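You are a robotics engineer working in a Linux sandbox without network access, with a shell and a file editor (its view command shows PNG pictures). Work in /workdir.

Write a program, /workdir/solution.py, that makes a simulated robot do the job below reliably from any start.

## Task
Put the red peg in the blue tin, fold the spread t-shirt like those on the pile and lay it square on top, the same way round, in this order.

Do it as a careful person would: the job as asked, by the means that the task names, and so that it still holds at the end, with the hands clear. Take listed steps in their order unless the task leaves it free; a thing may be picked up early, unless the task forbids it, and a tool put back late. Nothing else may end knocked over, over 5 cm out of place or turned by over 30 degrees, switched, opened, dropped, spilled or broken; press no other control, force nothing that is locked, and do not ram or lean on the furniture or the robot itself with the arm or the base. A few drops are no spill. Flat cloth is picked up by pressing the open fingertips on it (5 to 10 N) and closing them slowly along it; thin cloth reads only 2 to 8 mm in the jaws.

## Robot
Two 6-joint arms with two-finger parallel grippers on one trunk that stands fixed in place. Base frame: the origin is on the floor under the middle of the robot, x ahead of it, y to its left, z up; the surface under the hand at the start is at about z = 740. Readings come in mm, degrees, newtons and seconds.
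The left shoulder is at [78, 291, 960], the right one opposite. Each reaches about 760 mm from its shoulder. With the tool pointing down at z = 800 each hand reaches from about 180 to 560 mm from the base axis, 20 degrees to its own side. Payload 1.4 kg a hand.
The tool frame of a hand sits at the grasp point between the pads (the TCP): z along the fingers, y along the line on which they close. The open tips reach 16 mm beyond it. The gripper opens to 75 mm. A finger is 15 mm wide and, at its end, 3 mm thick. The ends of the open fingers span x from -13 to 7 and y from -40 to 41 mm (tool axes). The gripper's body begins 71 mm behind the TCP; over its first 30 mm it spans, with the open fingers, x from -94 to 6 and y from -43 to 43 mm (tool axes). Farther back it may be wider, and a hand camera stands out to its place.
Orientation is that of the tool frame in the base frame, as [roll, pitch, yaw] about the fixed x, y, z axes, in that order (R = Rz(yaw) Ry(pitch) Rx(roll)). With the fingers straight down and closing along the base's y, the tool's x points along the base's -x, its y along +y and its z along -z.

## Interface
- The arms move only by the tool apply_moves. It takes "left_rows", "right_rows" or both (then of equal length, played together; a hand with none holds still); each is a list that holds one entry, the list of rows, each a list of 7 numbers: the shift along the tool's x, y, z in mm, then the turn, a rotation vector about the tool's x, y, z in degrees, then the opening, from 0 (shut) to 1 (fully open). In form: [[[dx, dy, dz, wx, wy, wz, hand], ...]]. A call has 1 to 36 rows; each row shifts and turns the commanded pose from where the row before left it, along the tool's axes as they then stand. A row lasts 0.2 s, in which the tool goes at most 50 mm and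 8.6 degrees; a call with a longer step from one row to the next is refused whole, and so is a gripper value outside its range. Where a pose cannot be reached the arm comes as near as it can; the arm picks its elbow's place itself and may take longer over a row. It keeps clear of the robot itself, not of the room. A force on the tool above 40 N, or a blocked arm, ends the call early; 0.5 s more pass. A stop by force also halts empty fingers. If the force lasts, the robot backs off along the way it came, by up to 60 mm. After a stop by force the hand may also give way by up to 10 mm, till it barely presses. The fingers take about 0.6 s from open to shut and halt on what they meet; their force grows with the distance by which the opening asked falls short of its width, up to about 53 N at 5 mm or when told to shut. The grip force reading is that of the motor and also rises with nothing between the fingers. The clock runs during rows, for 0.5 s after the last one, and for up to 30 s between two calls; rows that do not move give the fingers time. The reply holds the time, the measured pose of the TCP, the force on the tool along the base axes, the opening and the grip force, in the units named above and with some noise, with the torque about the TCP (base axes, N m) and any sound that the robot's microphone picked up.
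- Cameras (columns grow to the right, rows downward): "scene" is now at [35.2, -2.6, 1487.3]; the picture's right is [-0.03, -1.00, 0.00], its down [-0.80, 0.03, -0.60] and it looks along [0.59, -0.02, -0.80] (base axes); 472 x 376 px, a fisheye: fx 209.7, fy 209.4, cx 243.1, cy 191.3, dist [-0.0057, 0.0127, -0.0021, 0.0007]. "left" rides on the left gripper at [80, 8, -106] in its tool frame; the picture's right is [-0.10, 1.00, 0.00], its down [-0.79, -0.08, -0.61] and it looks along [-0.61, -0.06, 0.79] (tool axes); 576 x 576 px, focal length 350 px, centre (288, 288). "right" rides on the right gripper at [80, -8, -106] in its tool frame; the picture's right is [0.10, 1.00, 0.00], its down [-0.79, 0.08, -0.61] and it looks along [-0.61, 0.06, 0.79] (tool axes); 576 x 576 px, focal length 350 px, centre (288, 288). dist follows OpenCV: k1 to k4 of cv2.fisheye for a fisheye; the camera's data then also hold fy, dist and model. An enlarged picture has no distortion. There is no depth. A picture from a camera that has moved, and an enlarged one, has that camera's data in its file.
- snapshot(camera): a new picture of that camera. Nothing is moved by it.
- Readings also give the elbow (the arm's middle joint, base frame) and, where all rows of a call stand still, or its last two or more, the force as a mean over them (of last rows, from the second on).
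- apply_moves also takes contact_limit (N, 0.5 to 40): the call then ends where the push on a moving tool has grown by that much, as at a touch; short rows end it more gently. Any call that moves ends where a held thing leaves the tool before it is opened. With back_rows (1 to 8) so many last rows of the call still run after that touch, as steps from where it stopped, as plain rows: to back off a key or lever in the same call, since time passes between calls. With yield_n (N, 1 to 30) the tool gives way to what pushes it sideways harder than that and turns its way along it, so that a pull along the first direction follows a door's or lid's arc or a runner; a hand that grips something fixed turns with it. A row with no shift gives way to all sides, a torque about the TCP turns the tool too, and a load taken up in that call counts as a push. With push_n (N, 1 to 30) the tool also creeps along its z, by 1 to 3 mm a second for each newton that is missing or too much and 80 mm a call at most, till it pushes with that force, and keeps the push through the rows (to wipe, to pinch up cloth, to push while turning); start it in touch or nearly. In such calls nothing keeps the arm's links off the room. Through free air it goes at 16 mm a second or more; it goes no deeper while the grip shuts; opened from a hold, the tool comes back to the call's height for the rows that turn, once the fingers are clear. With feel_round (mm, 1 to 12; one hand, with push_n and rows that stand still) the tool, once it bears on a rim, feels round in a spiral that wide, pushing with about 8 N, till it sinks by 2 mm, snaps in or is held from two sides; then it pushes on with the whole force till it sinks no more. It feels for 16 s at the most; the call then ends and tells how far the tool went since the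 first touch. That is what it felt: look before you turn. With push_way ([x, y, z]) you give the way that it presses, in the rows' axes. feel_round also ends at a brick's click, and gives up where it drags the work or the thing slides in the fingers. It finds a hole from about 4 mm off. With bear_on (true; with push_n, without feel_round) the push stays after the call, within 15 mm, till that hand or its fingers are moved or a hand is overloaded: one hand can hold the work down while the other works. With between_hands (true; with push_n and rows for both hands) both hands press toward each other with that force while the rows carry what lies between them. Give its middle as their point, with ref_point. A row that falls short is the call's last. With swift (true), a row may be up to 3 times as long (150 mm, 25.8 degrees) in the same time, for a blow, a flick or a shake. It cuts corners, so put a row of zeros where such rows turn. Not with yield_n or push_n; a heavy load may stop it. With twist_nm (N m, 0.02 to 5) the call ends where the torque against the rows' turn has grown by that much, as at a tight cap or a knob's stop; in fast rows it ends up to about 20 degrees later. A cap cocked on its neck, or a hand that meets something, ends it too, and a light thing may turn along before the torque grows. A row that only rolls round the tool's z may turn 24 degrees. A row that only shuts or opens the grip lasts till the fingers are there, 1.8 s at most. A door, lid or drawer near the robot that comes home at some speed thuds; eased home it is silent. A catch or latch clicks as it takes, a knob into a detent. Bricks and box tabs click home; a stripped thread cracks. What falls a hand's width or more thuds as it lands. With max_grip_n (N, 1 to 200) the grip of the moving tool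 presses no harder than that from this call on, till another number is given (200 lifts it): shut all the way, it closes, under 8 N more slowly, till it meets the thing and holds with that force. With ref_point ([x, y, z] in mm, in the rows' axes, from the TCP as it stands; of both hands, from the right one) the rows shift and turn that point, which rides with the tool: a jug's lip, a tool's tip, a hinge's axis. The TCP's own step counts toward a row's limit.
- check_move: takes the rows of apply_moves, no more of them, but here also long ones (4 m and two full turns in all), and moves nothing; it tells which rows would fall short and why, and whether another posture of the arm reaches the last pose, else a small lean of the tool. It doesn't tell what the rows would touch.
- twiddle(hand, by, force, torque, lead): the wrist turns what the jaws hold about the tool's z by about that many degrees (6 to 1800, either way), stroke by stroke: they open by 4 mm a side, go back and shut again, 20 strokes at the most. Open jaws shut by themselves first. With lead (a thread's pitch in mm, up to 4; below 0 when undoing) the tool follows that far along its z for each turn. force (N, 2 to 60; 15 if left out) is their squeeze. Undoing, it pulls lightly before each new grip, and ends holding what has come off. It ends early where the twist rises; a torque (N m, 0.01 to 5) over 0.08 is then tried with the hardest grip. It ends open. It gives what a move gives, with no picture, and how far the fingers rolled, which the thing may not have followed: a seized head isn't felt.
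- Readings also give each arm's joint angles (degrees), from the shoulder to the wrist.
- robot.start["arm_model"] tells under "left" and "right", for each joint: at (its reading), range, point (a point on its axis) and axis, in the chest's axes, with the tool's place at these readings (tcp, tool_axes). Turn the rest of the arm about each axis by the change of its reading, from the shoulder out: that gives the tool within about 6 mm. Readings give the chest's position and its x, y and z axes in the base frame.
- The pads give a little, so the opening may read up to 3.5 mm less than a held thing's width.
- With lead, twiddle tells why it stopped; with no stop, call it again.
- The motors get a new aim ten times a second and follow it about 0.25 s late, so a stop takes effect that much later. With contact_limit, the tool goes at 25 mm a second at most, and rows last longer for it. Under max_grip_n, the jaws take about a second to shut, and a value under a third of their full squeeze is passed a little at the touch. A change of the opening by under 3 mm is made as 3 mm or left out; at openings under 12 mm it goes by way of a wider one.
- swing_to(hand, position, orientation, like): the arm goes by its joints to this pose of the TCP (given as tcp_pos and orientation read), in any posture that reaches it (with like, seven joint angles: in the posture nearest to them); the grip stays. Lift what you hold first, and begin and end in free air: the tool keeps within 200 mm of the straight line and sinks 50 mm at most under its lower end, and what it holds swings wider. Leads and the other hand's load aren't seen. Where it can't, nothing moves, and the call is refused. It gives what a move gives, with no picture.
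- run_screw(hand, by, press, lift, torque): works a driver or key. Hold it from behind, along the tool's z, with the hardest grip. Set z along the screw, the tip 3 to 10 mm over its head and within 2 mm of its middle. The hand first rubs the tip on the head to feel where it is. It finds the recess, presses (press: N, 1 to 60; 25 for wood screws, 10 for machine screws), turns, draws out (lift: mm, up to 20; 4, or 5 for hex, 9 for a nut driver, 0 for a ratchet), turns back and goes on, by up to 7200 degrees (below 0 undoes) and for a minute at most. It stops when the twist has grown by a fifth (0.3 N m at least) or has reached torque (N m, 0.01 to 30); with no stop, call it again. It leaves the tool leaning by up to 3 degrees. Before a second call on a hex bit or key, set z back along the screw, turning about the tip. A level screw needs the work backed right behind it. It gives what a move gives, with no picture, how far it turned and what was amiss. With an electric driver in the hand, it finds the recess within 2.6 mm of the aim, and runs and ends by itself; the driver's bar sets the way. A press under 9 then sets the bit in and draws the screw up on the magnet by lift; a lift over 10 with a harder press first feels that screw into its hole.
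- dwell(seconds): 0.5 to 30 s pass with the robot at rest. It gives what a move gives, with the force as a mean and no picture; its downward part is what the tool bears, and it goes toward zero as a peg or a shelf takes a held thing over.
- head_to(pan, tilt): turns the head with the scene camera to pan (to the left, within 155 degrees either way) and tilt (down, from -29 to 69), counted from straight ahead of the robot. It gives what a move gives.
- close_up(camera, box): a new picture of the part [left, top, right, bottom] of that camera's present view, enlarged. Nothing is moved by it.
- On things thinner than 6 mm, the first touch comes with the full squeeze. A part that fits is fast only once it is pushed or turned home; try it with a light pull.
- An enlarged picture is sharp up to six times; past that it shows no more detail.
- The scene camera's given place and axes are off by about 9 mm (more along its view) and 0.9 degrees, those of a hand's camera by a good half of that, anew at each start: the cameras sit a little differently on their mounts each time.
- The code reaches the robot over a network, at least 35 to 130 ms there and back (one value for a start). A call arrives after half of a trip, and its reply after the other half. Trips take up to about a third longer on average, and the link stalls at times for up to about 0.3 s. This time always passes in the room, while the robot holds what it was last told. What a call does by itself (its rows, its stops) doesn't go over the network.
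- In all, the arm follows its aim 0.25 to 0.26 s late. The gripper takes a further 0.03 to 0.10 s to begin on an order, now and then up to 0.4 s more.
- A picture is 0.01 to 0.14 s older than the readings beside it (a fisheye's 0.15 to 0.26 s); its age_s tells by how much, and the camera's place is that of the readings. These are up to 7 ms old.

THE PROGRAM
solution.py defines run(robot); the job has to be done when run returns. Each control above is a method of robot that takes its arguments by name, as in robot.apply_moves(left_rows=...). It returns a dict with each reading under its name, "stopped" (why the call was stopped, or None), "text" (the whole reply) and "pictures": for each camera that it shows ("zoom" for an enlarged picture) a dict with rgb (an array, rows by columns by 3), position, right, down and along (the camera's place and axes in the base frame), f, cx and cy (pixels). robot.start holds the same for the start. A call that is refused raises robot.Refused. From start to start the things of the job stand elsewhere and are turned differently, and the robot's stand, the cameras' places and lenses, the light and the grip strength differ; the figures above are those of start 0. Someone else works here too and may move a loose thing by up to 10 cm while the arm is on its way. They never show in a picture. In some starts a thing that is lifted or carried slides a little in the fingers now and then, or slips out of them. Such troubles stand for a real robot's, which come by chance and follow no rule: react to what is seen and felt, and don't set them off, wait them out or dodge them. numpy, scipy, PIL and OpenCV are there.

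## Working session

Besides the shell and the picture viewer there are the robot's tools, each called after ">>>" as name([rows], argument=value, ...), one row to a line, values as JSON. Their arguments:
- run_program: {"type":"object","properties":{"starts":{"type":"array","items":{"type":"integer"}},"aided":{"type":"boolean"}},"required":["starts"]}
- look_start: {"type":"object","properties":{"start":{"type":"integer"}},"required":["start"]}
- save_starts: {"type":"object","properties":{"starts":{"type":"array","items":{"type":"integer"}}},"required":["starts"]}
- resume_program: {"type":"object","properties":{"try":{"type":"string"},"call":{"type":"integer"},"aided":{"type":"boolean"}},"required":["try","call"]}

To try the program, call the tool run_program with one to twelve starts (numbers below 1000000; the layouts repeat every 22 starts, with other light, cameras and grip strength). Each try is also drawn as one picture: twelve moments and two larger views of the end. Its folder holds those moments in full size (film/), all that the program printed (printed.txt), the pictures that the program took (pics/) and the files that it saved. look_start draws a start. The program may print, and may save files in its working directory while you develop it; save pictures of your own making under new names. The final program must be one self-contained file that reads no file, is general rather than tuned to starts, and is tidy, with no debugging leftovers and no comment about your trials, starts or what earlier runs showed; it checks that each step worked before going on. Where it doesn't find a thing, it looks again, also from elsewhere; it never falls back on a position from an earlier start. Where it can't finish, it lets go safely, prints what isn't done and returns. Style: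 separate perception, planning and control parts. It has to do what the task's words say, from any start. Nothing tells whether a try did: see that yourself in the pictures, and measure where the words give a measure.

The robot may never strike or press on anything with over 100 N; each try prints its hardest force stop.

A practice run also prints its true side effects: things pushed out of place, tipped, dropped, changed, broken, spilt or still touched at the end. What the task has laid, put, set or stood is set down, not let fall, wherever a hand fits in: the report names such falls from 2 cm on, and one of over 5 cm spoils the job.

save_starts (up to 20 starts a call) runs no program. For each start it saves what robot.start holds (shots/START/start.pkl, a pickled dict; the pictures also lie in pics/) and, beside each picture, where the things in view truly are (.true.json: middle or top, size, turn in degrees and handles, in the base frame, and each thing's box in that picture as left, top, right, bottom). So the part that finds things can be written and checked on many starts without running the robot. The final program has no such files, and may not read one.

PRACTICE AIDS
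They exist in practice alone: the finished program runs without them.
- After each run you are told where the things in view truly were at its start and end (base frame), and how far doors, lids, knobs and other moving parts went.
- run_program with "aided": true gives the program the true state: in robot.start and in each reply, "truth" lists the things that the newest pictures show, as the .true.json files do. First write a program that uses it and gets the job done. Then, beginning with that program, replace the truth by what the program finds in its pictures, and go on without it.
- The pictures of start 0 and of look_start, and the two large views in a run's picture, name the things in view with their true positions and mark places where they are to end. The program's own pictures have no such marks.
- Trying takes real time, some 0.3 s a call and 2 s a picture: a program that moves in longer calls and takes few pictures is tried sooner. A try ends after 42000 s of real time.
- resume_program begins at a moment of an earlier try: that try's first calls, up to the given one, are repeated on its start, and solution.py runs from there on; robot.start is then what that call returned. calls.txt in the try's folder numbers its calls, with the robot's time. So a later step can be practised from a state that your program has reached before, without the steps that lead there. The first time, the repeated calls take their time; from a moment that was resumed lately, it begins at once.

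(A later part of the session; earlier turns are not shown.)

```bash
cd /workdir; cat dev/src/10_base.py
```

```text
"""Put the red peg in the blue tin, fold the t-shirt and lay it on the pile.

Lengths are in mm and angles in degrees, in the base frame. A hand's pose is the
place of its fingertips and the orientation of its tool frame.
"""
from collections import namedtuple
from contextlib import contextmanager, suppress

import cv2
import numpy as np
from scipy.ndimage import gaussian_filter1d
from scipy.optimize import least_squares
from scipy.spatial import cKDTree
from scipy.spatial.transform import Rotation

HANDS = ("left", "right")
TABLE_Z = 740.0
CLOTH_Z = TABLE_Z + 2.5
FULL_OPENING = 75.0
FINGERTIPS = np.array([3.0, 0.0, 16.0])     # in the tool frame
UP = np.array([0.0, 0.0, 1.0])

Pose = namedtuple("Pose", "tip axes")       # one pose, or a path of stacked poses


class Trouble(Exception):
    """A step cannot be carried out."""


# ======================================================================
# Geometry and kinematics
# ======================================================================

def turn(vector):
    """Rotation matrices of rotation vectors given in degrees."""
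    vector = np.asarray(vector, float)
    flat = Rotation.from_rotvec(vector.reshape(-1, 3), degrees=True).as_matrix()
    return flat.reshape(vector.shape + (3,))


def turn_vector(matrix):
    return Rotation.from_matrix(matrix).as_rotvec(degrees=True)


def apply(matrix, vector):
    return np.einsum("...ij,...j->...i", matrix, vector)


def inverse(matrix):
    return np.swapaxes(matrix, -1, -2)


def dot(a, b):
    return np.sum(a * b, -1)


def norm(vector):
    return np.linalg.norm(vector, axis=-1)


def unit(vector):
    return vector / np.maximum(norm(vector), 1e-9)[..., None]


def wrap(angle):
    return (angle + 180) % 360 - 180


def heading_of(vector):
    return np.degrees(np.arctan2(vector[..., 1], vector[..., 0]))


def toward(heading):
    """Level unit vectors of these headings."""
    angle = np.radians(heading)
    return np.stack([np.cos(angle), np.sin(angle), 0 * angle], -1)


def at_height(points, z):
    points = np.asarray(points, float)[..., :2]
    return np.concatenate([points, np.broadcast_to(z, points.shape[:-1])[..., None]], -1)


def nearest_rotation(matrix):
    left, _, right = np.linalg.svd(matrix)
    return left @ right


def hand_axes(yaw, pitch=0.0, roll=0.0):
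    """Fingers down, closing across the heading yaw, then leaned.

    Pitch swings the fingers toward that heading and keeps both tips level;
    roll swings them to the left of it.
    """
    yaw, pitch, roll = (np.asarray(a, float)[..., None] for a in (yaw, pitch, roll))
    return (turn(yaw * UP) @ turn(roll * [1, 0, 0]) @ turn(pitch * [0, -1, 0])
            @ np.diag([-1.0, 1.0, -1.0]))


def resample(points, step):
    """Evenly spaced rows along a polyline; the first three columns give its length."""
    points = np.asarray(points, float)
    along = np.r_[0, np.cumsum(norm(np.diff(points[:, :3], axis=0)))]
    marks = np.linspace(0, along[-1], int(np.ceil(along[-1] / step)) + 1)
    return np.stack([np.interp(marks, along, column) for column in points.T], 1)


class Frame(namedtuple("Frame", "origin heading")):
    """A level frame: u runs along the heading and v to the left of it."""

    def point(self, u, v, z=CLOTH_Z):
        u, v = np.asarray(u, float)[..., None], np.asarray(v, float)[..., None]
        flat = (np.asarray(self.origin)[..., :2] + u * toward(self.heading)[..., :2]
                + v * toward(self.heading + 90)[..., :2])
        return at_height(flat, z)

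    def local(self, points):
        offset = np.asarray(points)[..., :2] - np.asarray(self.origin)[:2]
        return np.stack([offset @ toward(self.heading + a)[:2] for a in (0, 90)], -1)

    def moved(self, u=0.0, v=0.0, by=0.0):
        return Frame(self.point(u, v)[..., :2], self.heading + by)


class Arm:
    """Kinematics of one arm, and how its true joints differ from their readings."""

    USED = [0, 1, 3, 4, 5, 6]       # the readings of the joints that exist
    STRAIGHTEST_ELBOW = 36.0
    LINK_KG = (1.3, 1.0, 0.45, 1.0)

    def __init__(self, start, hand):
        model, chest = start["arm_model"][hand], np.array(start["chest position"])
        self.home = np.array(model["at"])[self.USED]
        self.limits = np.array(model["range"])[self.USED]
        self.limits[2, 0] = self.STRAIGHTEST_ELBOW
        self.pivots = np.array(model["point"])[self.USED] + chest
        self.hinges = unit(np.array(model["axis"])[self.USED])
        self.axes = nearest_rotation(np.array(model["tool_axes"]).T)
        self.tip = np.array(model["tcp"]) + chest + self.axes @ FINGERTIPS
        self.wrist = self.pivots[5] + self.hinges[5] * dot(
            self.pivots[4] - self.pivots[5], self.hinges[5])
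        self.offset = np.zeros(6)       # true angle less reading, without load
        self.sag = np.zeros(6)          # the same for each N m of load

    def chain(self, joints):
        """The hand's pose, and the pivot and axis of every joint."""
        rotation, shift = np.eye(3), np.zeros(joints.shape[:-1] + (3,))
        pivots, hinges = [], []
        for i, (pivot, hinge) in enumerate(zip(self.pivots, self.hinges)):
            pivots.append(apply(rotation, pivot) + shift)
            hinges.append(apply(rotation, hinge) + 0 * shift)
            rotation = rotation @ turn((joints[..., i, None] - self.home[i]) * hinge)
            shift = pivots[-1] - apply(rotation, pivot)
        pose = Pose(apply(rotation, self.tip) + shift, rotation @ self.axes)
        return pose, np.stack(pivots, -2), np.stack(hinges, -2)

    def pose(self, joints):
        return self.chain(joints)[0]

    def solve(self, pose):
        """Elbow-up joint angles for a pose, and their least distance from a limit."""
        base, shoulder, elbow, knuckle = self.pivots[:4]
        whole = pose.axes @ self.axes.T
        wrist = pose.tip + apply(whole, self.wrist - self.tip)
        pointing = apply(whole, self.hinges[5])
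        heading, home_heading = heading_of(wrist - base), heading_of(self.wrist - base)

        def planar(vector, facing=home_heading):
            return vector[..., 2] + 1j * dot(vector, toward(facing))

        upper, fore, last = (planar(b - a) for a, b in (
            (shoulder, elbow), (elbow, knuckle), (knuckle, self.wrist)))
        last_turn = np.angle(planar(pointing, heading) / planar(self.hinges[5]))
        span = (planar(wrist - base, heading) - last * np.exp(1j * last_turn)
                - planar(shoulder - base))
        cosine = (abs(span) ** 2 - abs(upper) ** 2 - abs(fore) ** 2) / (2 * abs(upper * fore))
        bent = abs(fore) * np.exp(1j * np.arccos(np.clip(cosine, -1, 1)))
        upper_now = span / (abs(upper) + bent)
        turns = np.degrees(np.stack(np.broadcast_arrays(
            0, np.angle(upper_now / upper), np.angle(upper_now * bent / fore), last_turn), -1))
        across = toward(home_heading + 90)
        swivel = wrap(heading - home_heading)
        rest = inverse(turn(swivel[..., None] * UP) @ turn(turns[..., 3:] * across)) @ whole
        fifth, sixth = self.hinges[4:]
        side = np.cross(fifth, sixth)
        leaned = apply(rest, sixth)
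        lean = np.degrees(np.arctan2(leaned @ side, leaned @ sixth))
        rolled = apply(inverse(turn(lean[..., None] * fifth)) @ rest, fifth)
        roll = np.degrees(np.arctan2(rolled @ np.cross(sixth, fifth), rolled @ fifth))
        joints = wrap(self.home + np.concatenate([
            swivel[..., None] * np.sign(self.hinges[0, 2]),
            np.diff(turns, axis=-1) * np.sign(self.hinges[1:4] @ across),
            lean[..., None], roll[..., None]], -1))
        margin = np.minimum(joints - self.limits[:, 0], self.limits[:, 1] - joints).min(-1)
        return joints, margin - 100 * np.maximum(abs(cosine) - 1, 0)

    def reach(self, pose):
        """The same as solve, with each pose leaned as little as it takes to be reached."""
        leans = np.arange(3, 19, 3)[:, None, None] * toward(np.arange(0, 360, 45))
        leans = turn(np.r_[np.zeros((1, 3)), leans.reshape(-1, 3)])
        joints, margin = self.solve(Pose(pose.tip[..., None, :], leans @ pose.axes[..., None, :, :]))
        best = np.argmax(np.minimum(margin, 0), -1)[..., None, None]
        return np.take_along_axis(joints, best, -2)[..., 0, :], margin.max(-1)

    def loads(self, joints):
        """Roughly the torque of the arm's own weight about each joint, in N m."""
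        pose, pivots, hinges = self.chain(joints)
        places = ((pivots[..., 1, :] + pivots[..., 2, :]) / 2,
                  (pivots[..., 2, :] + pivots[..., 3, :]) / 2,
                  pivots[..., 4, :], pivots[..., 5, :] + 40 * pose.axes[..., 2])
        torque = 0
        for place, kg, last in zip(places, self.LINK_KG, (1, 2, 3, 5)):
            lever = place[..., None, :] - pivots
            torque = torque + dot(np.cross(lever, -9.81e-3 * kg * UP), hinges) * (np.arange(6) <= last)
        return torque

    def error(self, joints):
        """True joint angles less their readings."""
        return self.offset + self.sag * self.loads(joints)

    def bearing(self, points):
        """Heading from the arm's base to these points."""
        return heading_of(np.asarray(points)[..., :2] - self.pivots[0, :2])
```

```bash
cd /workdir; cat dev/src/20_perception.py
```

```text
# ======================================================================
# Perception
# ======================================================================

def robust_fit(residuals, spread, scales):
    """Parameters that make the residuals small, whatever their outliers.

    Each parameter is held near zero by its spread; a residual counts as an
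    outlier beyond the scale, which is stepped through from coarse to fine.
    """
    spread = np.asarray(spread, float)
    x, steps = np.zeros(len(spread)), np.eye(len(spread))
    for scale in scales:
        misfit = residuals(x * spread)
        slope = np.stack([residuals((x + 0.01 * s) * spread) - misfit for s in steps], 1) / 0.01
        weight = 0.25 / (scale ** 2 + misfit ** 2)
        x -= np.linalg.solve(slope.T @ (slope * weight[:, None]) + steps,
                             slope.T @ (weight * misfit) + x)
    return x * spread


def meet_level(origin, rays, z):
    """Where rays from an origin meet the level z."""
    return origin + rays * ((z - origin[..., 2]) / np.minimum(rays[..., 2], -0.02))[..., None]


def grown(mask, size):
    return cv2.dilate(mask.astype(np.uint8), np.ones((size, size))) > 0


def shrunk(mask, size):
    return cv2.erode(mask.astype(np.uint8), np.ones((size, size))) > 0


def blobs(mask):
    """The borders of a mask's patches, in pixels, largest first."""
    found = cv2.findContours(mask.astype(np.uint8), cv2.RETR_EXTERNAL, cv2.CHAIN_APPROX_NONE)[0]
    found = sorted(found, key=cv2.contourArea, reverse=True)
    return [border[:, 0] + 0.5 for border in found if len(border) > 12]


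def area_of(polygon):
    return cv2.contourArea(np.float32(polygon[:, :2]))


def centroid_of(polygon):
    moments = cv2.moments(np.float32(polygon[:, :2]))
    return np.array([moments["m10"], moments["m01"]]) / moments["m00"]


class View:
    """An undistorted picture, sorted into colours, with its camera's place and axes."""

    def __init__(self, picture):
        self.origin = np.array(picture["position"], float)
        self.axes = nearest_rotation(np.c_[picture["right"], picture["down"], picture["along"]])
        self.focal, self.centre = picture["f"], np.array([picture["cx"], picture["cy"]])
        r, g, b = cv2.split(cv2.GaussianBlur(np.float32(picture["rgb"]), (0, 0), 1.0))
        self.brightness, self.tints = g, np.dstack([r, g, b]) / (r + g + b + 10)[..., None]
        yellow_from = np.minimum(0.15 * (g + b + 20), 0.6 * (255 - b) + 4)
        self.cloth = (g - b > yellow_from) & (g > 0.5 * r) & (r > 35)
        self.table = (b - g > 0.02 * (g + b + 20)) & (r > 1.15 * g) & (b > 0.6 * r) & (r > 25)
        self.red = (r > 1.9 * g) & (r > 1.6 * b) & (r > 50) & (b > 0.55 * g)
        self.blue = (b > 1.25 * r) & (b > 1.1 * g) & (b > 20)

    def rays(self, pixels):
        """Directions in the camera's own axes."""
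        return at_height((pixels - self.centre) / self.focal, 1.0)

    def on_level(self, pixels, z):
        return meet_level(self.origin, self.rays(pixels) @ self.axes.T, z)

    def pixels(self, points):
        own = (points - self.origin) @ self.axes
        return self.centre + self.focal * own[..., :2] / np.maximum(own[..., 2:], 1.0)

    def covered_by(self, points):
        """Mask of the convex hull of these points."""
        mask = np.zeros(self.cloth.shape, np.uint8)
        hull = cv2.convexHull(np.int32(np.clip(self.pixels(points), -5000, 5000)))
        return cv2.fillConvexPoly(mask, hull, 1) > 0

    def from_above(self, image, frame, z, half, step):
        """An image of this view redrawn on the level z: rows go along u, columns along v."""
        marks = np.arange(-half, half + step / 2, step)
        pixels = np.float32(self.pixels(frame.point(*np.meshgrid(marks, marks, indexing="ij"), z)) - 0.5)
        return cv2.remap(np.float32(image), pixels, None, cv2.INTER_LINEAR, borderMode=cv2.BORDER_REPLICATE)

    def cloth_edge(self, count=400):
        """Pixels where cloth borders on the bare table."""
        edge = self.cloth & ~shrunk(self.cloth, 3) & grown(shrunk(self.table, 3), 9)
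        rows, columns = np.nonzero(edge & grown(shrunk(self.cloth, 7), 11))
        keep = np.linspace(0, len(rows) - 1, min(count, len(rows))).astype(int)
        return np.c_[columns[keep], rows[keep]] + 0.5


def fisheye_pixels(picture, points):
    own = (points - picture["position"]) @ np.c_[picture["right"], picture["down"], picture["along"]]
    angle = np.arctan2(norm(own[:, :2]), own[:, 2])
    angle *= 1 + sum(k * angle ** (2 * i + 2) for i, k in enumerate(picture["dist"]))
    return unit(own[:, :2]) * angle[:, None] * picture["f"] + [picture["cx"], picture["cy"]]


class Outline:
    """A closed curve in a plane that tells how far points lie outside it."""

    def __init__(self, points):
        closed = at_height(np.r_[points, points[:1]], 0)
        self.points = resample(closed, 2.0)[:-1, :2]
        tangent = np.roll(self.points, -2, 0) - np.roll(self.points, 2, 0)
        sense = np.sign(cv2.contourArea(np.float32(self.points), True))
        self.normals = unit(tangent[:, ::-1] * [1, -1]) * sense
        self.tree = cKDTree(self.points)

    def distance(self, points):
        offset = points[..., :2]
        nearest = self.tree.query(offset)[1]
        offset = offset - self.points[nearest]
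        across = dot(offset, self.normals[nearest])
        return np.where(norm(offset) > 3, np.copysign(norm(offset), across), across)


def smoothed(border):
    return gaussian_filter1d(border, 1.2, axis=0, mode="wrap")


def find_table(view):
    """The corners of the table top, as far as it is in view."""
    patches = [b for b in blobs(shrunk(view.table, 5)) if area_of(b) > 600]
    if not patches:
        raise Trouble("the table is not to be seen")
    hull = cv2.convexHull(np.float32(np.concatenate(patches)))[:, 0]
    return view.on_level(hull, TABLE_Z)


def find_shirts(view, table):
    """The borders of the spread shirt and of the pile, in pixels."""
    around = np.r_[table, table + 25 * UP, table - [25, 0, 0]]
    borders = blobs(grown(shrunk(view.cloth & view.covered_by(around), 3), 3))
    borders = [border for border in borders if area_of(view.on_level(border, CLOTH_Z)) > 150 ** 2]
    if len(borders) < 2:
        raise Trouble("the spread shirt and the pile are not both to be seen")
    return sorted(borders, key=lambda border: -area_of(view.on_level(border, CLOTH_Z)))[:2]


def shirt_frame(border):
    """The frame of a spread shirt with this border: u from the hem up, v to the left."""
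    middle = centroid_of(border)
    tree = cKDTree(border[:, :2])

    def lopsidedness(heading):
        frame = Frame(middle, heading)
        u, v = frame.local(border[::4]).T
        return np.mean(np.minimum(tree.query(frame.point(u, -v)[:, :2])[0], 30))

    heading = min(np.arange(-90, 90, 3.0), key=lopsidedness)
    heading = min(heading + np.arange(-3, 3, 0.25), key=lopsidedness)
    u, v = Frame(middle, heading).local(border).T
    frame = Frame(middle, wrap(heading + (180 if u[np.argmax(abs(v))] < 0 else 0)))
    return frame.moved(np.percentile(frame.local(border)[:, 0], 6))


class Shirt:
    """A flat shirt's shape, from its border in its own frame, and the place of its print."""

    def __init__(self, border, print_at):
        self.outline, self.print_at = Outline(border), print_at
        u, v = border.T
        self.length, self.half_span = u.max(), np.ptp(v) / 2
        self.half_width = np.median(abs(v[(u > 0.1 * self.length) & (u < 0.4 * self.length)]))

    def shoulder_drop(self, v):
        """How far the shoulders lie below the top of the collar, so far from the middle line."""
        u, across = self.outline.points.T
        return self.length - np.mean(u[(abs(abs(across) - v) < 4) & (u > self.length / 2)])

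    def doubled(self, length):
        """The outline when so much of the shirt is left on top and the hem lies under that."""
        border = abs(self.outline.points[:, :1] - self.length + length)
        return Outline(cv2.convexHull(np.float32(np.c_[border, self.outline.points[:, 1]]))[:, 0])


class Motif:
    """The print on the chest, which tells where a shirt lies and which way round."""

    HALF = 54.0
    LIKE = 0.6      # the least likeness at which a print counts as found

    def __init__(self, view, frame):
        self.patterns = {step: view.from_above(view.tints, frame, CLOTH_Z, self.HALF, step) for step in (1, 3)}

    def match(self, view, frame, z, reach, step):
        seen = view.from_above(view.tints, frame, z, self.HALF + reach, step)
        scores = cv2.matchTemplate(seen, self.patterns[step], cv2.TM_CCOEFF_NORMED)
        place = np.unravel_index(np.argmax(scores), scores.shape)
        return frame.moved(*(step * np.array(place) - reach)), float(scores[place])

    def locate(self, view, guess, z, reach=60, swing=36):
        """The frame at the middle of the print near a guess, and the likeness, up to 1."""
        best = guess, 0.0
        for step, reach, swing, by in ((3, reach, swing, 6), (1, 5, 6, 1.5), (1, 3, 1, 0.5)):
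            best = max((self.match(view, best[0].moved(by=angle), z, reach, step)
                        for angle in np.arange(-swing, swing + by / 2, by)), key=lambda found: found[1])
        return best


# A folded shirt: a frame at the middle of its lower end, its size, and (u, v, turn) of its print.
Slab = namedtuple("Slab", "frame length width top print_at")


def slab_corners(slab):
    return slab.frame.point(np.array([0, 1, 1, 0]) * slab.length,
                            np.array([-0.5, -0.5, 0.5, 0.5]) * slab.width, slab.top)


def border_round(view, point):
    """The border of the patch of cloth in which a point lies."""
    pixel, borders = view.pixels(point).tolist(), blobs(grown(shrunk(view.cloth, 3), 3))
    if not borders:
        raise Trouble("no cloth is to be seen")
    return max(borders, key=lambda border: cv2.pointPolygonTest(np.float32(border), pixel, True))


def misshape(view, frame, outline):
    """How far most of a shirt's edge keeps to the outline that it should have in this frame."""
    border = border_round(view, frame.point(*centroid_of(outline.points)))
    return np.percentile(abs(outline.distance(frame.local(view.on_level(border, CLOTH_Z)))), 85)


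def lower_edge(view, motif, z, across):
    """How far the cloth reaches below the print in the frame motif, at these distances from it."""
    half = 130
    cloth = view.from_above(view.cloth, motif, z, half, 1) > 0.5
    below = cloth[half::-1, np.int32(across) + half]
    return np.median(np.argmin(below, 0))


def right_edges(view, slab):
    """How far right of a slab's middle line cloth ends, all along its lower and its upper half.

    Places where the cloth does not border on the bare table are left out.
    """
    half = 170
    cloth, table = (view.from_above(mask, slab.frame.moved(slab.length / 2), slab.top, half, 1)[:, :half] > 0.5
                    for mask in (view.cloth, grown(view.table, 9)))
    first, rows = np.argmax(cloth, 1), np.arange(len(cloth))
    seen = cloth.any(1) & table[rows, first] & (abs(abs(rows - half) / slab.length - 0.25) < 0.16)
    return [half - first[seen & part] for part in (rows < half, rows > half)]


def measure_slab(view, motif, top):
    """The folded shirt whose print lies in the frame motif."""
    border = border_round(view, motif.point(0, 0, top))
    u, v = motif.local(view.on_level(border, top - 11)).T
    beside = (u > 0.5 * u.min()) & (u < 0.7 * u.max())
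    width = np.median(v[beside & (v > 0)]) - np.median(v[beside & (v < 0)])
    print_at = -np.median(u[(u < 0) & (abs(v) < 0.35 * width)])
    return Slab(motif.moved(-print_at), print_at + u.max(), width, top, (print_at, 0, 0))


def find_print(view, border):
    """The pixel at the middle of the print that lies within a border of cloth."""
    inside = cv2.fillPoly(np.zeros(view.cloth.shape, np.uint8), [np.int32(border)], 1) > 0
    depth = cv2.distanceTransform(np.uint8(inside & ~view.cloth), cv2.DIST_L2, 5)
    cores = blobs(depth > max(0.4 * depth.max(), 2))
    if not cores:
        raise Trouble("the spread shirt's print is not to be seen")
    return centroid_of(cores[0])


def crossing(sights):
    """The point nearest to the rays through one pixel in each of several views."""
    rays = [unit(view.axes @ view.rays(pixel)) for view, pixel in sights]
    across = [np.eye(3) - np.outer(ray, ray) for ray in rays]
    return np.linalg.solve(sum(across), sum(a @ view.origin for a, (view, _) in zip(across, sights)))


Tin = namedtuple("Tin", "centre radius height")


class Block(namedtuple("Block", "frame length width height")):
    """A box on the table. Its frame lies at its middle."""

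    @property
    def centre(self):
        return self.frame.origin


def block_corners(block, base=TABLE_Z):
    u, v, z = np.meshgrid([-0.5, 0.5], [-0.5, 0.5], [0, 1])
    return block.frame.point(u * block.length, v * block.width, base + z * block.height).reshape(-1, 3)


def tin_rims(tin):
    circle = at_height(tin.centre, 0) + tin.radius * toward(np.arange(0, 360, 7.5))
    return np.r_[at_height(circle, TABLE_Z), at_height(circle, TABLE_Z + tin.height)]


def fit_silhouette(sights, corners, spread):
    """Parameters of a convex solid whose silhouettes match the borders seen in views."""
    ways = toward(np.arange(0, 360, 7.5))[:, :2].T
    seen = []
    for view, border in sights:
        outermost = border[np.argmax(border @ ways, 0)]
        inside = np.all((outermost > 3) & (outermost < np.array(view.cloth.shape[::-1]) - 3), 1)
        size = norm(corners(np.zeros(len(spread))).mean(0) - view.origin) / view.focal
        seen.append((view, ways[:, inside], np.max(border @ ways[:, inside], 0), size))

    def misfit(x):
        points = corners(x)
        return 3 * np.concatenate([(np.max(view.pixels(points) @ way, 0) - reach) * size
                                   for view, way, reach, size in seen])

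    return robust_fit(misfit, spread, (60, 30, 15, 10, 6, 4, 4, 4))


def fit_block(sights, guess, size_spread, base=TABLE_Z):
    def block(x):
        return Block(guess.frame.moved(*x[:3]), *(np.array(guess[1:]) + x[3:]))

    return block(fit_silhouette(sights, lambda x: block_corners(block(x), base),
                                [20, 20, 15, *size_spread]))


def rough_block(points, height):
    """The smallest box round points on a level, its length the longer side."""
    middle, (length, width), heading = cv2.minAreaRect(np.float32(points[:, :2]))
    if width > length:
        length, width, heading = width, length, heading + 90
    return Block(Frame(np.array(middle), (heading + 90) % 180 - 90), length, width, height)


def find_peg(view, allowed, base=TABLE_Z):
    """The red peg, lying at this height within the mask allowed."""
    for border in blobs(shrunk(grown(view.red & allowed, 5), 5)):
        peg = rough_block(view.on_level(border, base + 8), 16.0)
        if 45 < peg.length < 110 and 8 < peg.width < 45:
            return fit_block([(view, border)], peg._replace(width=18.0), [8, 3, 1], base)
    return None


def find_tin(view, allowed, known=None):
    """The blue tin within the mask allowed; a known one lends its size."""
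    parts = [b for b in blobs(grown(shrunk(view.blue & allowed, 3), 3))
             if area_of(view.on_level(b, TABLE_Z + 25)) > 300]
    if not parts:
        return None
    border = np.concatenate(parts)
    centre, radius = cv2.minEnclosingCircle(np.float32(view.on_level(border, TABLE_Z + 25)[:, :2]))
    if not 30 < radius < 110:
        return None
    size, spread = (known[1:], [0.5, 0.5]) if known else ((0.85 * radius, 40.0), [15, 15])

    def tin(x):
        return Tin(centre + x[:2], *(size + x[2:]))

    return tin(fit_silhouette([(view, border)], lambda x: tin_rims(tin(x)), [30, 30, *spread]))


Shot = namedtuple("Shot", "joints origin axes view")    # the camera's place in the hand's frame


def fingertip_shift(shots, gap):
    """How far the hand's camera truly sits from its given place, by where the tips show."""
    image = np.max([shot.view.brightness for shot in shots], 0)
    origin, axes, view = np.mean([s.origin for s in shots], 0), shots[0].axes, shots[0].view
    equations, values = [np.eye(3) / 15], [np.zeros(3)]
    for side in (-1, 1):
        tip = np.array([3.0, side * (gap / 2 + 1.7), 0.0]) - origin
        own = tip @ axes
        left, top = np.int32(view.centre + view.focal * own[:2] / own[2]) - [35, 40]
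        window = image[top:top + 85, left:left + 70]
        dark, light = np.percentile(window[-15:], 10), np.percentile(window[:8], 10)
        if light < 1.6 * dark:
            return np.zeros(3)
        border = blobs(window < (dark + light) / 2)[0]
        end = border[border[:, 1] < border[:, 1].min() + 1.5].mean(0) + [left, top - 1]
        ray = unit(axes @ view.rays(end))
        equations.append(np.eye(3) - np.outer(ray, ray))
        values.append(equations[-1] @ tip)
    return np.linalg.lstsq(np.concatenate(equations), np.concatenate(values), rcond=None)[0]


def calibrate(arms, shots, shifts, scene, border):
    """Make the hands' views of the shirt's edge agree with its border in the scene view.

    Sets the arms' joint errors and returns the scene camera's error (shift, turn),
    each hand camera's turn about the fingertips and the misfit left.
    """
    scene_rays = scene.rays(border) @ scene.axes.T
    given = Outline(scene.on_level(border, CLOTH_Z))
    data = {}
    for hand in HANDS:
        rays, owners = [], []
        for i, shot in enumerate(shots[hand]):
            edge = shot.view.cloth_edge(110)
            edge = edge[abs(given.distance(shot.view.on_level(edge, CLOTH_Z))) < 55]
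            rays.append(shot.view.rays(edge) @ shot.axes.T)
            owners += [i] * len(edge)
        joints = np.array([shot.joints for shot in shots[hand]])
        origins = np.array([shot.origin for shot in shots[hand]]) + shifts[hand]
        data[hand] = joints, arms[hand].loads(joints), origins, np.concatenate(rays), owners

    def unpack(x):
        for hand, own in zip(HANDS, x[6:].reshape(2, -1)):
            arms[hand].offset, arms[hand].sag = own[:6], np.r_[0, own[6:10], 0]
            yield hand, turn(own[10:])

    def misfit(x):
        outline = Outline(meet_level(scene.origin + x[:3], scene_rays @ turn(x[3:6]).T, CLOTH_Z))
        parts = []
        for hand, mount in unpack(x):
            arm, (joints, loads, origins, rays, owners) = arms[hand], data[hand]
            pose = arm.pose(joints + arm.offset + arm.sag * loads)
            eye = (pose.tip + apply(pose.axes @ mount, origins))[owners]
            points = meet_level(eye, apply((pose.axes @ mount)[owners], rays), CLOTH_Z)
            blur = 0.5 + norm(points - eye) ** 2 / (eye[:, 2] - CLOTH_Z) / 600
            parts.append(outline.distance(points) / blur)
        return np.concatenate(parts)

    per_hand = [1, 1, 1, 2.5, 2.5, 2.5] + [0.12, 0.15, 0.8, 0.8] + [0.4] * 3
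    x = robust_fit(misfit, [6] * 3 + [0.6] * 3 + per_hand * 2, (20, 20, 10, 10, 5, 5, 3, 2, 2, 2))
    return x[:6], dict(unpack(x)), np.median(abs(misfit(x)))
```

```bash
cd /workdir; cat dev/src/30_planning.py
```

```text
# ======================================================================
# Planning
# ======================================================================

PITCHES, ROLLS = np.arange(-35.0, 56, 5), np.arange(-75.0, 76, 5)
# Balls round the parts of a hand behind its fingers: place from the fingertips, and radius.
HAND_BALLS = np.array([[77, 0, -122, 25], [-15, 25, -102, 25], [-15, -25, -102, 25],
                       [-75, 25, -102, 25], [-75, -25, -102, 25], [-47, 0, -170, 45.0]])
LINK_RADII = np.array([42.0, 38, 44, 38, 38, 50, 60, 46, 42, 42])   # from the wrist to the shoulder
PLATFORM_X, PLATFORM_Z = 162.0, 895.0       # its front and its top
LEVEL = 0.5         # a give in roll that keeps both fingertips on the cloth

Room = namedtuple("Room", "table near_edge tin pile")   # the table and the pile as outlines
# The opening before the pinch, both hands' paths, and the rows at which they pause.
Fold = namedtuple("Fold", "opening paths stops")


def excess(value):
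    return np.maximum(value, 0) ** 2


def hand_balls(pose):
    return pose.tip[..., None, :] + HAND_BALLS[:, :3] @ inverse(pose.axes)


def platform_gap(pose):
    """How far a hand stays from the platform that carries the arms."""
    balls = hand_balls(pose)
    return np.min(np.maximum(balls[..., 0] - PLATFORM_X, balls[..., 2] - PLATFORM_Z) - HAND_BALLS[:, 3], -1)


def arm_balls(arm, joints):
    """The middles of balls round a hand and its arm."""
    pose, pivots, hinges = arm.chain(joints)
    shoulder, elbow, knuckle, wrist = (pivots[..., i, None, :] for i in (1, 2, 3, 4))
    shares = np.arange(4)[:, None] / 4
    return np.concatenate([hand_balls(pose), wrist, wrist + 35 * hinges[..., 4, None, :],
                           knuckle + shares * (elbow - knuckle), elbow + shares * (shoulder - elbow)], -2)


def arms_gap(first, second):
    """How far the balls round two arms stay from each other."""
    radii, gap = np.r_[HAND_BALLS[:, 3], LINK_RADII], np.inf
    first, second = np.float32(first), np.float32(second)
    for i, radius in enumerate(radii):
        offset = first - second[..., i, None, :]
        gap = np.minimum(gap, np.min(np.sqrt(np.einsum("...i,...i", offset, offset)) - radii, -1) - radius)
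    return gap


def lean_costs(arm, tips, yaws, pitch=(10, 25), roll=(0, 40), floor=TABLE_Z, other=None):
    """How awkward each lean of the hand is at each place.

    Pitch and roll each hold the wished angle and the give round it; other holds the
    balls round the other arm at each place, where that comes close.
    """
    def column(value):
        return np.broadcast_to(value, len(tips))[:, None, None]

    leans = hand_axes(0, PITCHES[:, None], ROLLS)
    pose = Pose(tips[:, None, None], turn(column(yaws)[..., None] * UP) @ leans)
    joints, margin = arm.solve(pose)
    lowest = np.min(hand_balls(Pose(np.zeros(3), leans))[..., 2] - HAND_BALLS[:, 3], -1)
    close = 0 if other is None else excess((35 - arms_gap(arm_balls(arm, joints), other[:, None, None])) / 6)
    return (((PITCHES[:, None] - column(pitch[0])) / column(pitch[1])) ** 2 + close
            + ((ROLLS - column(roll[0])) / column(roll[1])) ** 2
            + excess((9 - margin) / 2) + excess((22 - platform_gap(pose)) / 4)
            + excess((column(floor) + 25 - column(tips[:, 2]) - lowest) / 4))


def strain(arm, tips, yaws, **wishes):
    """How awkward each of these places is at its best lean."""
    return lean_costs(arm, tips, yaws, **wishes).min((1, 2))


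def paired_strain(arms, ways):
    """The same for both hands at once, the right arm keeping clear of the left."""
    left = ways["left"]
    costs = lean_costs(arms["left"], **left).reshape(len(left["tips"]), -1)
    i, j = np.divmod(costs.argmin(1), len(ROLLS))
    joints = arms["left"].solve(Pose(left["tips"], hand_axes(left["yaws"], PITCHES[i], ROLLS[j])))[0]
    return costs.min(1) + strain(arms["right"], other=arm_balls(arms["left"], joints), **ways["right"])


def hand_path(arm, tips, yaws, stiffness=(0.03, 0.004), **wishes):
    """Poses along the places that stay in reach and change their lean gently."""
    costs = lean_costs(arm, tips, yaws, **wishes)
    pitch_step = stiffness[0] * (PITCHES[:, None] - PITCHES) ** 2
    roll_step = stiffness[1] * (ROLLS[:, None] - ROLLS) ** 2
    for i in range(len(costs) - 2, -1, -1):
        ahead = np.min(costs[i + 1][None] + pitch_step[..., None], 1)
        costs[i] += np.min(ahead[:, None] + roll_step, 2)
    leans, step = [], 0
    for cost in costs:
        i, j = np.unravel_index(np.argmin(cost + step), cost.shape)
        leans.append((PITCHES[i], ROLLS[j]))
        step = pitch_step[i][:, None] + roll_step[j]
    leans = np.array(leans)
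    smooth = np.r_[leans[:1], gaussian_filter1d(leans, 1.0, axis=0, mode="nearest")[1:-1], leans[1:][-1:]]
    margins = [arm.solve(Pose(tips, hand_axes(yaws, *option.T)))[1] for option in (smooth, leans)]
    leans = np.where((margins[0] < np.minimum(margins[1], 4))[:, None], leans, smooth)
    return Pose(tips, hand_axes(yaws, *leans.T))


def paired_paths(arms, ways):
    """Paths of both hands that keep the arms apart; a way holds the arguments of hand_path."""
    paths, other = {}, None
    for hand in ("left", "right", "left"):
        paths[hand] = hand_path(arms[hand], other=other, **ways[hand])
        other = arm_balls(arms[hand], arms[hand].solve(paths[hand])[0])
    return paths


def part(path, index):
    return Pose(path.tip[index], path.axes[index])


def hand_pose(arm, tip, yaw, **wishes):
    return part(hand_path(arm, np.array([tip], float), np.array([yaw], float), **wishes), 0)


def raised(pose, by):
    return pose._replace(tip=pose.tip + by * UP)


def above(arm, pose, by):
    """The pose raised, and leaned outward as far as the arm needs there."""
    leans = turn(np.arange(0, 60, 4.0)[:, None] * toward(arm.bearing(pose.tip) - 90))
    options = Pose(np.stack([pose.tip + by * UP] * len(leans)), leans @ pose.axes)
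    return part(options, np.argmax(np.minimum(arm.solve(options)[1], 3)))


def lookout(arm, point, distance):
    """A pose from which the hand's camera looks down on a point steeply and clear of the fingers."""
    pitch, nearer = (a.ravel() for a in np.meshgrid(np.arange(-20, 50, 5.0), np.arange(0, 100, 20.0)))
    axes = hand_axes(arm.bearing(point), pitch)
    sight = (distance - nearer)[:, None] * unit(np.array([-0.3, 0, 1]))
    options = Pose(point - apply(axes, HAND_BALLS[0, :3] + sight), axes)
    cost = (pitch / 20 + nearer / 50 + excess((6 - arm.solve(options)[1]) / 2)
            + excess((25 - platform_gap(options)) / 5))
    return part(options, np.argmin(cost))


def park_pose(arm):
    """Beside the arm's base, where it hides little of the table."""
    base = arm.pivots[0]
    heading, yaw = (10.0, 0.0) if base[1] > 0 else (-68.0, -30.0)
    return Pose(at_height(base + 215 * toward(heading), 955), hand_axes(yaw))


def survey_poses(arm, shirt, spread, shot, count=12):
    """Varied poses from which a hand's camera sees the shirt's edge run two ways."""
    random = np.random.default_rng(0)
    side, tries = np.sign(arm.pivots[0, 1]), 1500
    tips = spread.point(random.uniform(-30, shirt.length, tries),
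                             side * random.uniform(-0.6, 1.0, tries) * shirt.half_span,
                             random.choice([825.0, 825.0, 880.0, 950.0], tries))
    bearing = arm.bearing(tips)
    lean = turn(random.uniform(0, 35, (tries, 1)) * toward(bearing - 90))
    poses = Pose(tips, lean @ hand_axes(bearing + random.uniform(-105, 105, tries)))
    joints, margin = arm.solve(poses)
    edge, normals = spread.point(*shirt.outline.points[::2].T), shirt.outline.normals[::2]
    own = (edge - (tips + poses.axes @ shot.origin)[:, None]) @ poses.axes @ shot.axes
    x, y = own[..., 0] / own[..., 2], own[..., 1] / own[..., 2]
    seen = (own[..., 2] > 0) & (own[..., 2] < 380) & (abs(x) < 0.75) & (y > -0.75) & (y < 0.1)
    variety = np.linalg.eigvalsh(np.einsum("pe,ei,ej->pij", 1.0 * seen, normals, normals))[:, 0]
    good = np.flatnonzero((margin > 8) & (variety > 9) & (tips[:, 0] > 240) & (platform_gap(poses) > 45))
    joints = joints[good] / [12, 10, 18, 12, 12, 40]
    chosen = [0]
    while len(chosen) < min(count, len(good)):
        chosen.append(np.argmax(norm(joints[:, None] - joints[chosen]).min(1)))
    return [part(poses, good[i]) for i in sorted(chosen, key=lambda i: joints[i, 5])]


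def placements(xs, ys, headings):
    """A stack of frames with all these origins and headings."""
    x, y, heading = (a.ravel() for a in np.meshgrid(xs, ys, headings))
    return Frame(np.c_[x, y], heading)


def some(frames, index):
    return Frame(frames.origin[index], frames.heading[index])


def spread_out(frames, local):
    """Local points (u, v) in each frame of a stack."""
    return Frame(frames.origin[:, None], frames.heading[:, None]).point(*np.asarray(local).T)


def eased(rows):
    """Shares from just over 0 to 1 that start and end slowly."""
    shares = np.arange(1, rows + 1) / rows
    return 0.4 * shares + 0.6 * np.sin(np.pi / 2 * shares) ** 2


def within_roll(arm, tips, yaws, most=100.0):
    """The yaws, or the nearest ones to which the wrist turns."""
    bearing = arm.bearing(tips)
    return bearing + np.clip(yaws - bearing, -most, most)


def between(first, second, shares, pivot):
    """Frames on the way from one to the other, on which the point pivot up u goes straight."""
    start, end = first.moved(pivot).origin, second.moved(pivot).origin
    shares = np.asarray(shares, float)
    return Frame(start + shares[..., None] * (end - start),
                 first.heading + shares * (second.heading - first.heading)).moved(-pivot)


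def plan_peg(arm, peg, tin):
    """Poses for taking the peg and for setting it down, with the same lean so it stays level."""
    yaw = arm.bearing(peg.frame.origin) + (peg.frame.heading - arm.bearing(peg.frame.origin) + 90) % 180 - 90
    tips = np.array([at_height(peg.frame.origin, TABLE_Z + 4), at_height(tin.centre, TABLE_Z + 9)])
    tips = np.r_[tips[:1], tips + 90 * UP, tips[1:]]
    yaws = np.repeat([yaw, arm.bearing(tin.centre)], 2)
    path = hand_path(arm, tips, yaws, stiffness=(1, 1), roll=(0, 3))
    return part(path, 0), part(path, 3)


def lift_and_carry(start, end, top, pivot):
    """Frames and heights in which a pinched line rises till the cloth hangs, and goes to the end."""
    rising = np.r_[0, eased(int(top / 19))]
    way = norm(end.moved(pivot).origin - start.moved(pivot).origin)
    going = eased(int(max(abs(end.heading - start.heading) / 7, way / 25, 4)))
    return between(start, end, np.r_[0 * rising, going], pivot), top * np.r_[rising, 1 + 0 * going]


class HalfFold:
    """The hem goes under the chest.

    The hands pinch both sides of the shirt at half its length and lift it till the halves
    hang together. They lay it down collar first, so the chest comes to lie on top.
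    """

    OPENING = 36.0      # of the fingers before the pinch
    INSET = 16.0        # of the pinches from the cloth's edge
    STRETCH = 10.0      # by which the hands aim farther apart than the cloth allows
    BEND = 20.0         # the length of cloth that the fold takes up
    RUN_UP = 12.0
    RELEASE = 14.0      # the fingertips' height when they let go
    SIDES = {"left": 1, "right": -1}

    def __init__(self, arms, shirt, length):
        self.arms, self.length, self.reach = arms, length, shirt.half_width - self.INSET
        self.pinches = {hand: (shirt.length - length, side * self.reach)
                        for hand, side in self.SIDES.items()}
        # (u, height) of the fingertips over the place where the doubled shirt will lie
        self.laying = resample([[length + self.RUN_UP, length + 5, 0],
                                [22, self.RELEASE + 16, 0], [0, self.RELEASE, 0]], 22.0)[:, :2]

    def lay_strain(self, pieces):
        total = 0
        for hand, side in self.SIDES.items():
            for u, height in self.laying[[0, -1]]:
                tips = pieces.point(u, side * self.reach, TABLE_Z + height)
                yaws = within_roll(self.arms[hand], tips, pieces.heading - 90 * side)
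                total += strain(self.arms[hand], tips, yaws, pitch=(15, 40), roll=(side * 20, 60))
        return total

    def plan(self, spread, piece):
        """From the pinches on the shirt in the frame spread, until it lies doubled in the frame piece."""
        line = spread.moved(self.pinches["left"][0])
        carried, height = lift_and_carry(line, piece.moved(self.laying[0, 0]), self.laying[0, 1], 0)
        headings = np.r_[carried.heading, np.full(len(self.laying), piece.heading)]
        ways = {}
        for hand, side in self.SIDES.items():
            v = side * (self.reach + self.STRETCH / 2)
            tips = np.r_[carried.point(0, v, CLOTH_Z + height),
                         piece.point(self.laying[:, 0], v, TABLE_Z + self.laying[:, 1])]
            tips[:6] += np.linspace(1, 0, 6)[:, None] * (spread.point(*self.pinches[hand]) - tips[0])
            wish = side * np.r_[0 * height, np.linspace(10, 35, len(self.laying))]
            ways[hand] = dict(tips=tips, yaws=within_roll(self.arms[hand], tips, headings - 90 * side),
                              pitch=(15, 30), roll=(wish, np.r_[LEVEL, np.full(len(tips) - 1, 40)]),
                              stiffness=(0.08, 0.004))
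        stops = len(height) + np.array([0, 4])
        return Fold(self.OPENING, paired_paths(self.arms, ways), stops)


class SideFold:
    """Both sides of the doubled shirt go under in one go, right on the pile.

    The hands pinch both ends of the left fold line and lift the shirt. They lay its right
    side down, turn back, and lay the chest over it and over the left side, which hangs ahead.
    """

    OPENING = 52.0      # wide enough to gather all layers
    INSET = {"left": 20.0, "right": 28.0}       # of the pinches from the cloth's ends
    OFFSET = {"left": 4.0, "right": 6.0}        # of the pinches, to the left of the fold line
    PLEAT = {"left": 13.0, "right": 29.0}       # how far inside the left fold the fingertips end
    PITCH = {"left": 25.0, "right": 5.0}
    BEND = {"left": 19.0, "right": 26.0}        # the length of cloth that the right fold takes up
    SHORT = {"left": 9.0, "right": 3.0}         # by which the hands turn back before the pile's right edge
    SINK = 18.0         # by which they go straight down there
    STRETCH = 8.0       # by which the hands aim farther apart than the cloth allows
    RELEASE = 18.0      # the fingertips' height when they let go
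    LEAN, LAST_LEAN = 35.0, 50.0

    def __init__(self, arms, shirt, length, width):
        self.arms, self.half = arms, width / 2
        self.hanging = shirt.half_span + 35
        far_end = min(length - shirt.shoulder_drop(self.half), shirt.length - length - HalfFold.BEND)
        self.pinches = {hand: (u, self.half + self.OFFSET[hand]) for hand, u in (
            ("left", self.INSET["left"]), ("right", far_end - self.INSET["right"]))}
        # A long loose end beyond the right pinch flares out, so that hand ends farther in.
        flare = {"left": 0, "right": 0.5 * max(length - self.pinches["right"][0] - 60, 0)}
        self.ends = {hand: self.half - self.PLEAT[hand] - flare[hand] for hand in HANDS}

    def laying(self, hand, wider=0.0):
        """(v, height) of the fingertips over the pile, for a right fold so much farther out.

        Going down as fast as across, they lay the cloth without dragging it, and where it
        first touches sets the right fold.
        """
        end, edge = self.ends[hand], self.SHORT[hand] - self.half - wider
        turning, top = self.half + wider + end + self.BEND[hand], self.hanging + end
        return np.r_[np.linspace([top - turning + edge, top], [edge, turning], 13),
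                     np.linspace([edge, turning - self.SINK], [end - 18, self.RELEASE + 22], 11),
                     [[end, self.RELEASE]]]

    def pinch_strain(self, pieces):
        return paired_strain(self.arms, {
            hand: dict(tips=pieces.point(*at), yaws=pieces.heading, pitch=(self.PITCH[hand], 30), roll=(0, LEVEL))
            for hand, at in self.pinches.items()})

    def lay_strain(self, piles, top):
        def way(hand, row):
            v, height = self.laying(hand)[row]
            return dict(tips=piles.point(self.pinches[hand][0], v, top + height), yaws=piles.heading,
                        floor=top - 20, pitch=(self.PITCH[hand], 35), roll=(-self.LEAN / 2, 70))

        return sum(paired_strain(self.arms, {hand: way(hand, row) for hand in HANDS}) for row in (0, 12, -1))

    def plan(self, piece, target, top, wider):
        """From the pinches on the shirt in the frame piece, until it lies in the frame target."""
        near, far = (at[0] for at in self.pinches.values())
        first = self.laying("right")[0]
        carried, height = lift_and_carry(piece.moved(0, self.half), target.moved(0, first[0]),
                                         top + first[1] - CLOTH_Z, (near + far) / 2)
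        ways = {}
        for hand, u in (("left", near - self.STRETCH / 2), ("right", far + self.STRETCH / 2)):
            v, over = self.laying(hand, wider[hand]).T
            tips = np.r_[carried.point(u, 0, CLOTH_Z + height), target.point(u, v, top + over)]
            tips[:6] += np.linspace(1, 0, 6)[:, None] * (piece.point(*self.pinches[hand]) - tips[0])
            last = len(height)
            tips[last - 4:last] += np.linspace(0.25, 1, 4)[:, None] * (tips[last] - tips[last - 1])
            wish = -self.LEAN * np.r_[0 * height, np.linspace(0.3, 1, len(v))]
            ways[hand] = dict(tips=tips, yaws=np.r_[carried.heading, np.full(len(v), target.heading)],
                              pitch=(self.PITCH[hand], 25), stiffness=(0.08, 0.004),
                              roll=(wish, np.r_[LEVEL, np.full(len(tips) - 1, 40)]),
                              floor=np.where(np.arange(len(tips)) < last, TABLE_Z, top - 20))
        return Fold(self.OPENING, paired_paths(self.arms, ways), len(height) + np.array([0, 3, 6, 13, 22]))

    def leaning_over(self, pose, target):
        """The path on which the right hand tips its pleat of cloth over to the left."""
        goal = hand_pose(self.arms["right"], pose.tip, target.heading, floor=pose.tip[2] - 40,
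                         pitch=(self.PITCH["right"], 25), roll=(-self.LAST_LEAN, 10))
        shares = np.linspace(0, 1, 9)[1:, None]
        return Pose(pose.tip + 0 * shares, turn(shares * turn_vector(goal.axes @ pose.axes.T)) @ pose.axes)


def depth_in(slab, frames, points):
    """How deep sets of points reach into a slab that lies in each of these frames."""
    offset = points[..., None, :, :2] - frames.moved(slab.length / 2).origin[:, None]
    u, v = (abs(dot(offset, toward(frames.heading + a)[:, None, :2])) for a in (0, 90))
    return np.max(np.minimum(slab.length / 2 - u, slab.width / 2 - v), -1)


def advanced(frames, along, across, angle):
    """Frames after an arc with this chord and this turn in radians."""
    half = np.degrees(angle) / 2
    return frames.moved(0 * half, 0 * half, half).moved(along, across, half)


def arc_between(start, end):
    angle = wrap(end.heading - start.heading)
    along, across = (dot(end.origin - start.origin, toward(start.heading + angle / 2 + a)[..., :2]) for a in (0, 90))
    return along, across, np.radians(angle)


class Shove:
    """Strokes of the shut fingertips against the pile's sides that slide it over the table.

    A stroke drives the pile across itself. It can slant only a little, but it steers by
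    meeting the pile off its middle, so a few strokes reach any place, as a car is parked.
    Frames lie at the pile's middle.
    """

    SPIN_RADIUS = 84.0      # how far from the pile's middle its friction acts
    SLANT = 0.17            # more, and the fingers slip along the side
    RUN_UP = 38.0
    HEIGHT = 9.0            # of the fingertips over the table
    LEAN = {1: 18.0, -1: 27.0}      # by the way of the stroke: 1 to the left, -1 to the right

    def __init__(self, arm, slab, near_edge):
        self.arm, self.end, self.half = arm, slab.length / 2, slab.width / 2
        self.farthest, self.nearest = self.end - 40, near_edge + self.end - 10
        self.contact = {1: self.half, -1: self.half - 4}    # how far out the fingers meet the pile

    def turn_of(self, place, along, across):
        return (place * across + np.sign(across) * self.half * along) / self.SPIN_RADIUS ** 2

    def nearest_stroke(self, along, across, angle):
        """The fingers' place along the side, and the arc that a stroke can give, for a wished arc."""
        across = np.copysign(np.maximum(abs(across), 0.1), across)
        along = np.clip(along, -self.SLANT * abs(across), self.SLANT * abs(across))
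        place = (angle - self.turn_of(0, along, across)) * self.SPIN_RADIUS ** 2 / across
        return np.clip(place, -self.farthest, self.farthest), along, across

    def error(self, start, goal):
        """About how far the pile's corners are from their places."""
        along, across, angle = arc_between(start, goal)
        return np.hypot(along, abs(across) + self.end * abs(angle))

    def first_stroke(self, start, goal, way, tolerance):
        """The first of the best three strokes or fewer; none goes past the goal along the way."""
        place, slant, across = (a.ravel() for a in np.meshgrid(
            np.linspace(-1, 1, 11) * self.farthest, [-self.SLANT, 0, self.SLANT],
            np.outer([-1, 1], [10, 20, 32, 45, 60, 80, 100, 125])))
        options = np.c_[np.zeros(3), [place, slant * abs(across), across]]
        options = options[:, abs(self.turn_of(*options)) < 0.55]
        arcs = options[1], options[2], self.turn_of(*options)

        def effort(place, along, across):
            return (across != 0) * (1 + (across / 150) ** 2 + (self.turn_of(place, along, across) / 0.5) ** 2)

        def trespass(frames):
            return (excess(way * (frames.origin[..., 1] - goal.origin[1]) / 8 - 1)
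                    + excess((self.nearest - frames.origin[..., 0]) / 8))

        first = advanced(start, *arcs)
        second = advanced(Frame(first.origin[:, None], first.heading[:, None]), *arcs)
        along, across, angle = arc_between(second, goal)
        last = self.nearest_stroke(along, across, angle)
        missed = np.hypot(along - last[1], self.end * (angle - self.turn_of(*last)))
        cost = ((effort(*options) + trespass(first))[:, None] + effort(*options) + trespass(second)
                + effort(*last) + (across / 75) ** 2 + 2 * (missed / tolerance) ** 2)
        i, j = np.unravel_index(np.argmin(cost), cost.shape)
        return options[:, i or j] if i or j else np.array([part[0, 0] for part in last])

    def path(self, start, place, along, across):
        """The hand's path for a stroke, run-up and retreat included, and where it leaves the pile."""
        side = int(np.sign(across))
        shares = np.r_[0, 0, 0, 0, eased(int(abs(across) / 11) + 2), 1]
        frames = advanced(start, *np.outer([along, across, self.turn_of(place, along, across)], shares))
        out = np.full(len(shares), self.contact[side])
        out[:4] = out[0] + np.array([1, 0.55, 0.2, 0]) * (self.half + self.RUN_UP - out[0])
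        out[-1] += 25
        tips = frames.point(place, -side * out, TABLE_Z + self.HEIGHT)
        return hand_path(self.arm, tips, frames.heading, stiffness=(0.3, 0.3), pitch=(5, 25),
                         roll=(side * self.LEAN[side], 6), floor=TABLE_Z - 10), some(frames, -1)

    def learn(self, across, expected, found):
        """Take it that the fingers met the pile about as much too late as it fell short."""
        side = int(np.sign(across))
        self.contact[side] -= 0.6 * np.clip(side * arc_between(found, expected)[1], -15, 15)


def plan_places(half_fold, side_fold, shirt, spread, pile, room):
    """Where the doubled shirt and the pile should lie for the side fold."""
    length, outline = half_fold.length, shirt.doubled(half_fold.length)
    rim = outline.points[::10]
    body = np.clip(rim, [0, -shirt.half_width], [length, shirt.half_width])
    piles = placements(room.near_edge + np.arange(120, 271, 20), np.arange(-350, -199, 25), np.arange(-45, 6, 10.0))
    along, across, angle = arc_between(pile.frame.moved(pile.length / 2), piles)
    piles = piles.moved(-pile.length / 2)
    corners = spread_out(piles, pile.frame.local(slab_corners(pile)))
    pile_cost = (excess((room.table.distance(corners).max(1) - 5) / 15) + (across / 400) ** 2
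                 + (2.2 * along / np.maximum(abs(across), 100)) ** 2 + (angle / 1.0) ** 2)
    piles, pile_cost = some(piles, pile_cost < pile_cost.min() + 3), pile_cost[pile_cost < pile_cost.min() + 3]
    pieces = placements(room.near_edge + np.arange(135, 290, 25), np.arange(-100, 101, 25),
                        np.arange(-100, -49, 10.0)).moved(-length / 2)
    rims, bodies = spread_out(pieces, rim), spread_out(pieces, body)
    tin = np.stack([dot(room.tin.centre - pieces.origin, toward(pieces.heading + a)[:, :2]) for a in (0, 90)], 1)
    piece_cost = (excess((room.tin.radius + 30 - outline.distance(tin)) / 10)
                  + excess((15 - room.pile.distance(rims).min(1)) / 25)
                  + excess((room.table.distance(bodies).max(1) + 10) / 10)
                  + ((pieces.heading - spread.heading) / 90) ** 2)
    keep = piece_cost < piece_cost.min() + 4
    pieces, rims, bodies = some(pieces, keep), rims[keep], bodies[keep]
    cost = ((piece_cost[keep] + half_fold.lay_strain(pieces) + side_fold.pinch_strain(pieces))[:, None]
            + pile_cost + side_fold.lay_strain(piles, pile.top)
            + excess((depth_in(pile, piles, rims) + 10) / 40) + excess((depth_in(pile, piles, bodies) + 20) / 10))
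    i, j = np.unravel_index(np.argmin(cost), cost.shape)
    note("places", some(pieces, i).moved(length / 2), some(piles, j).moved(pile.length / 2), cost.min(), cost.shape)
    return some(pieces, i), some(piles, j)
```

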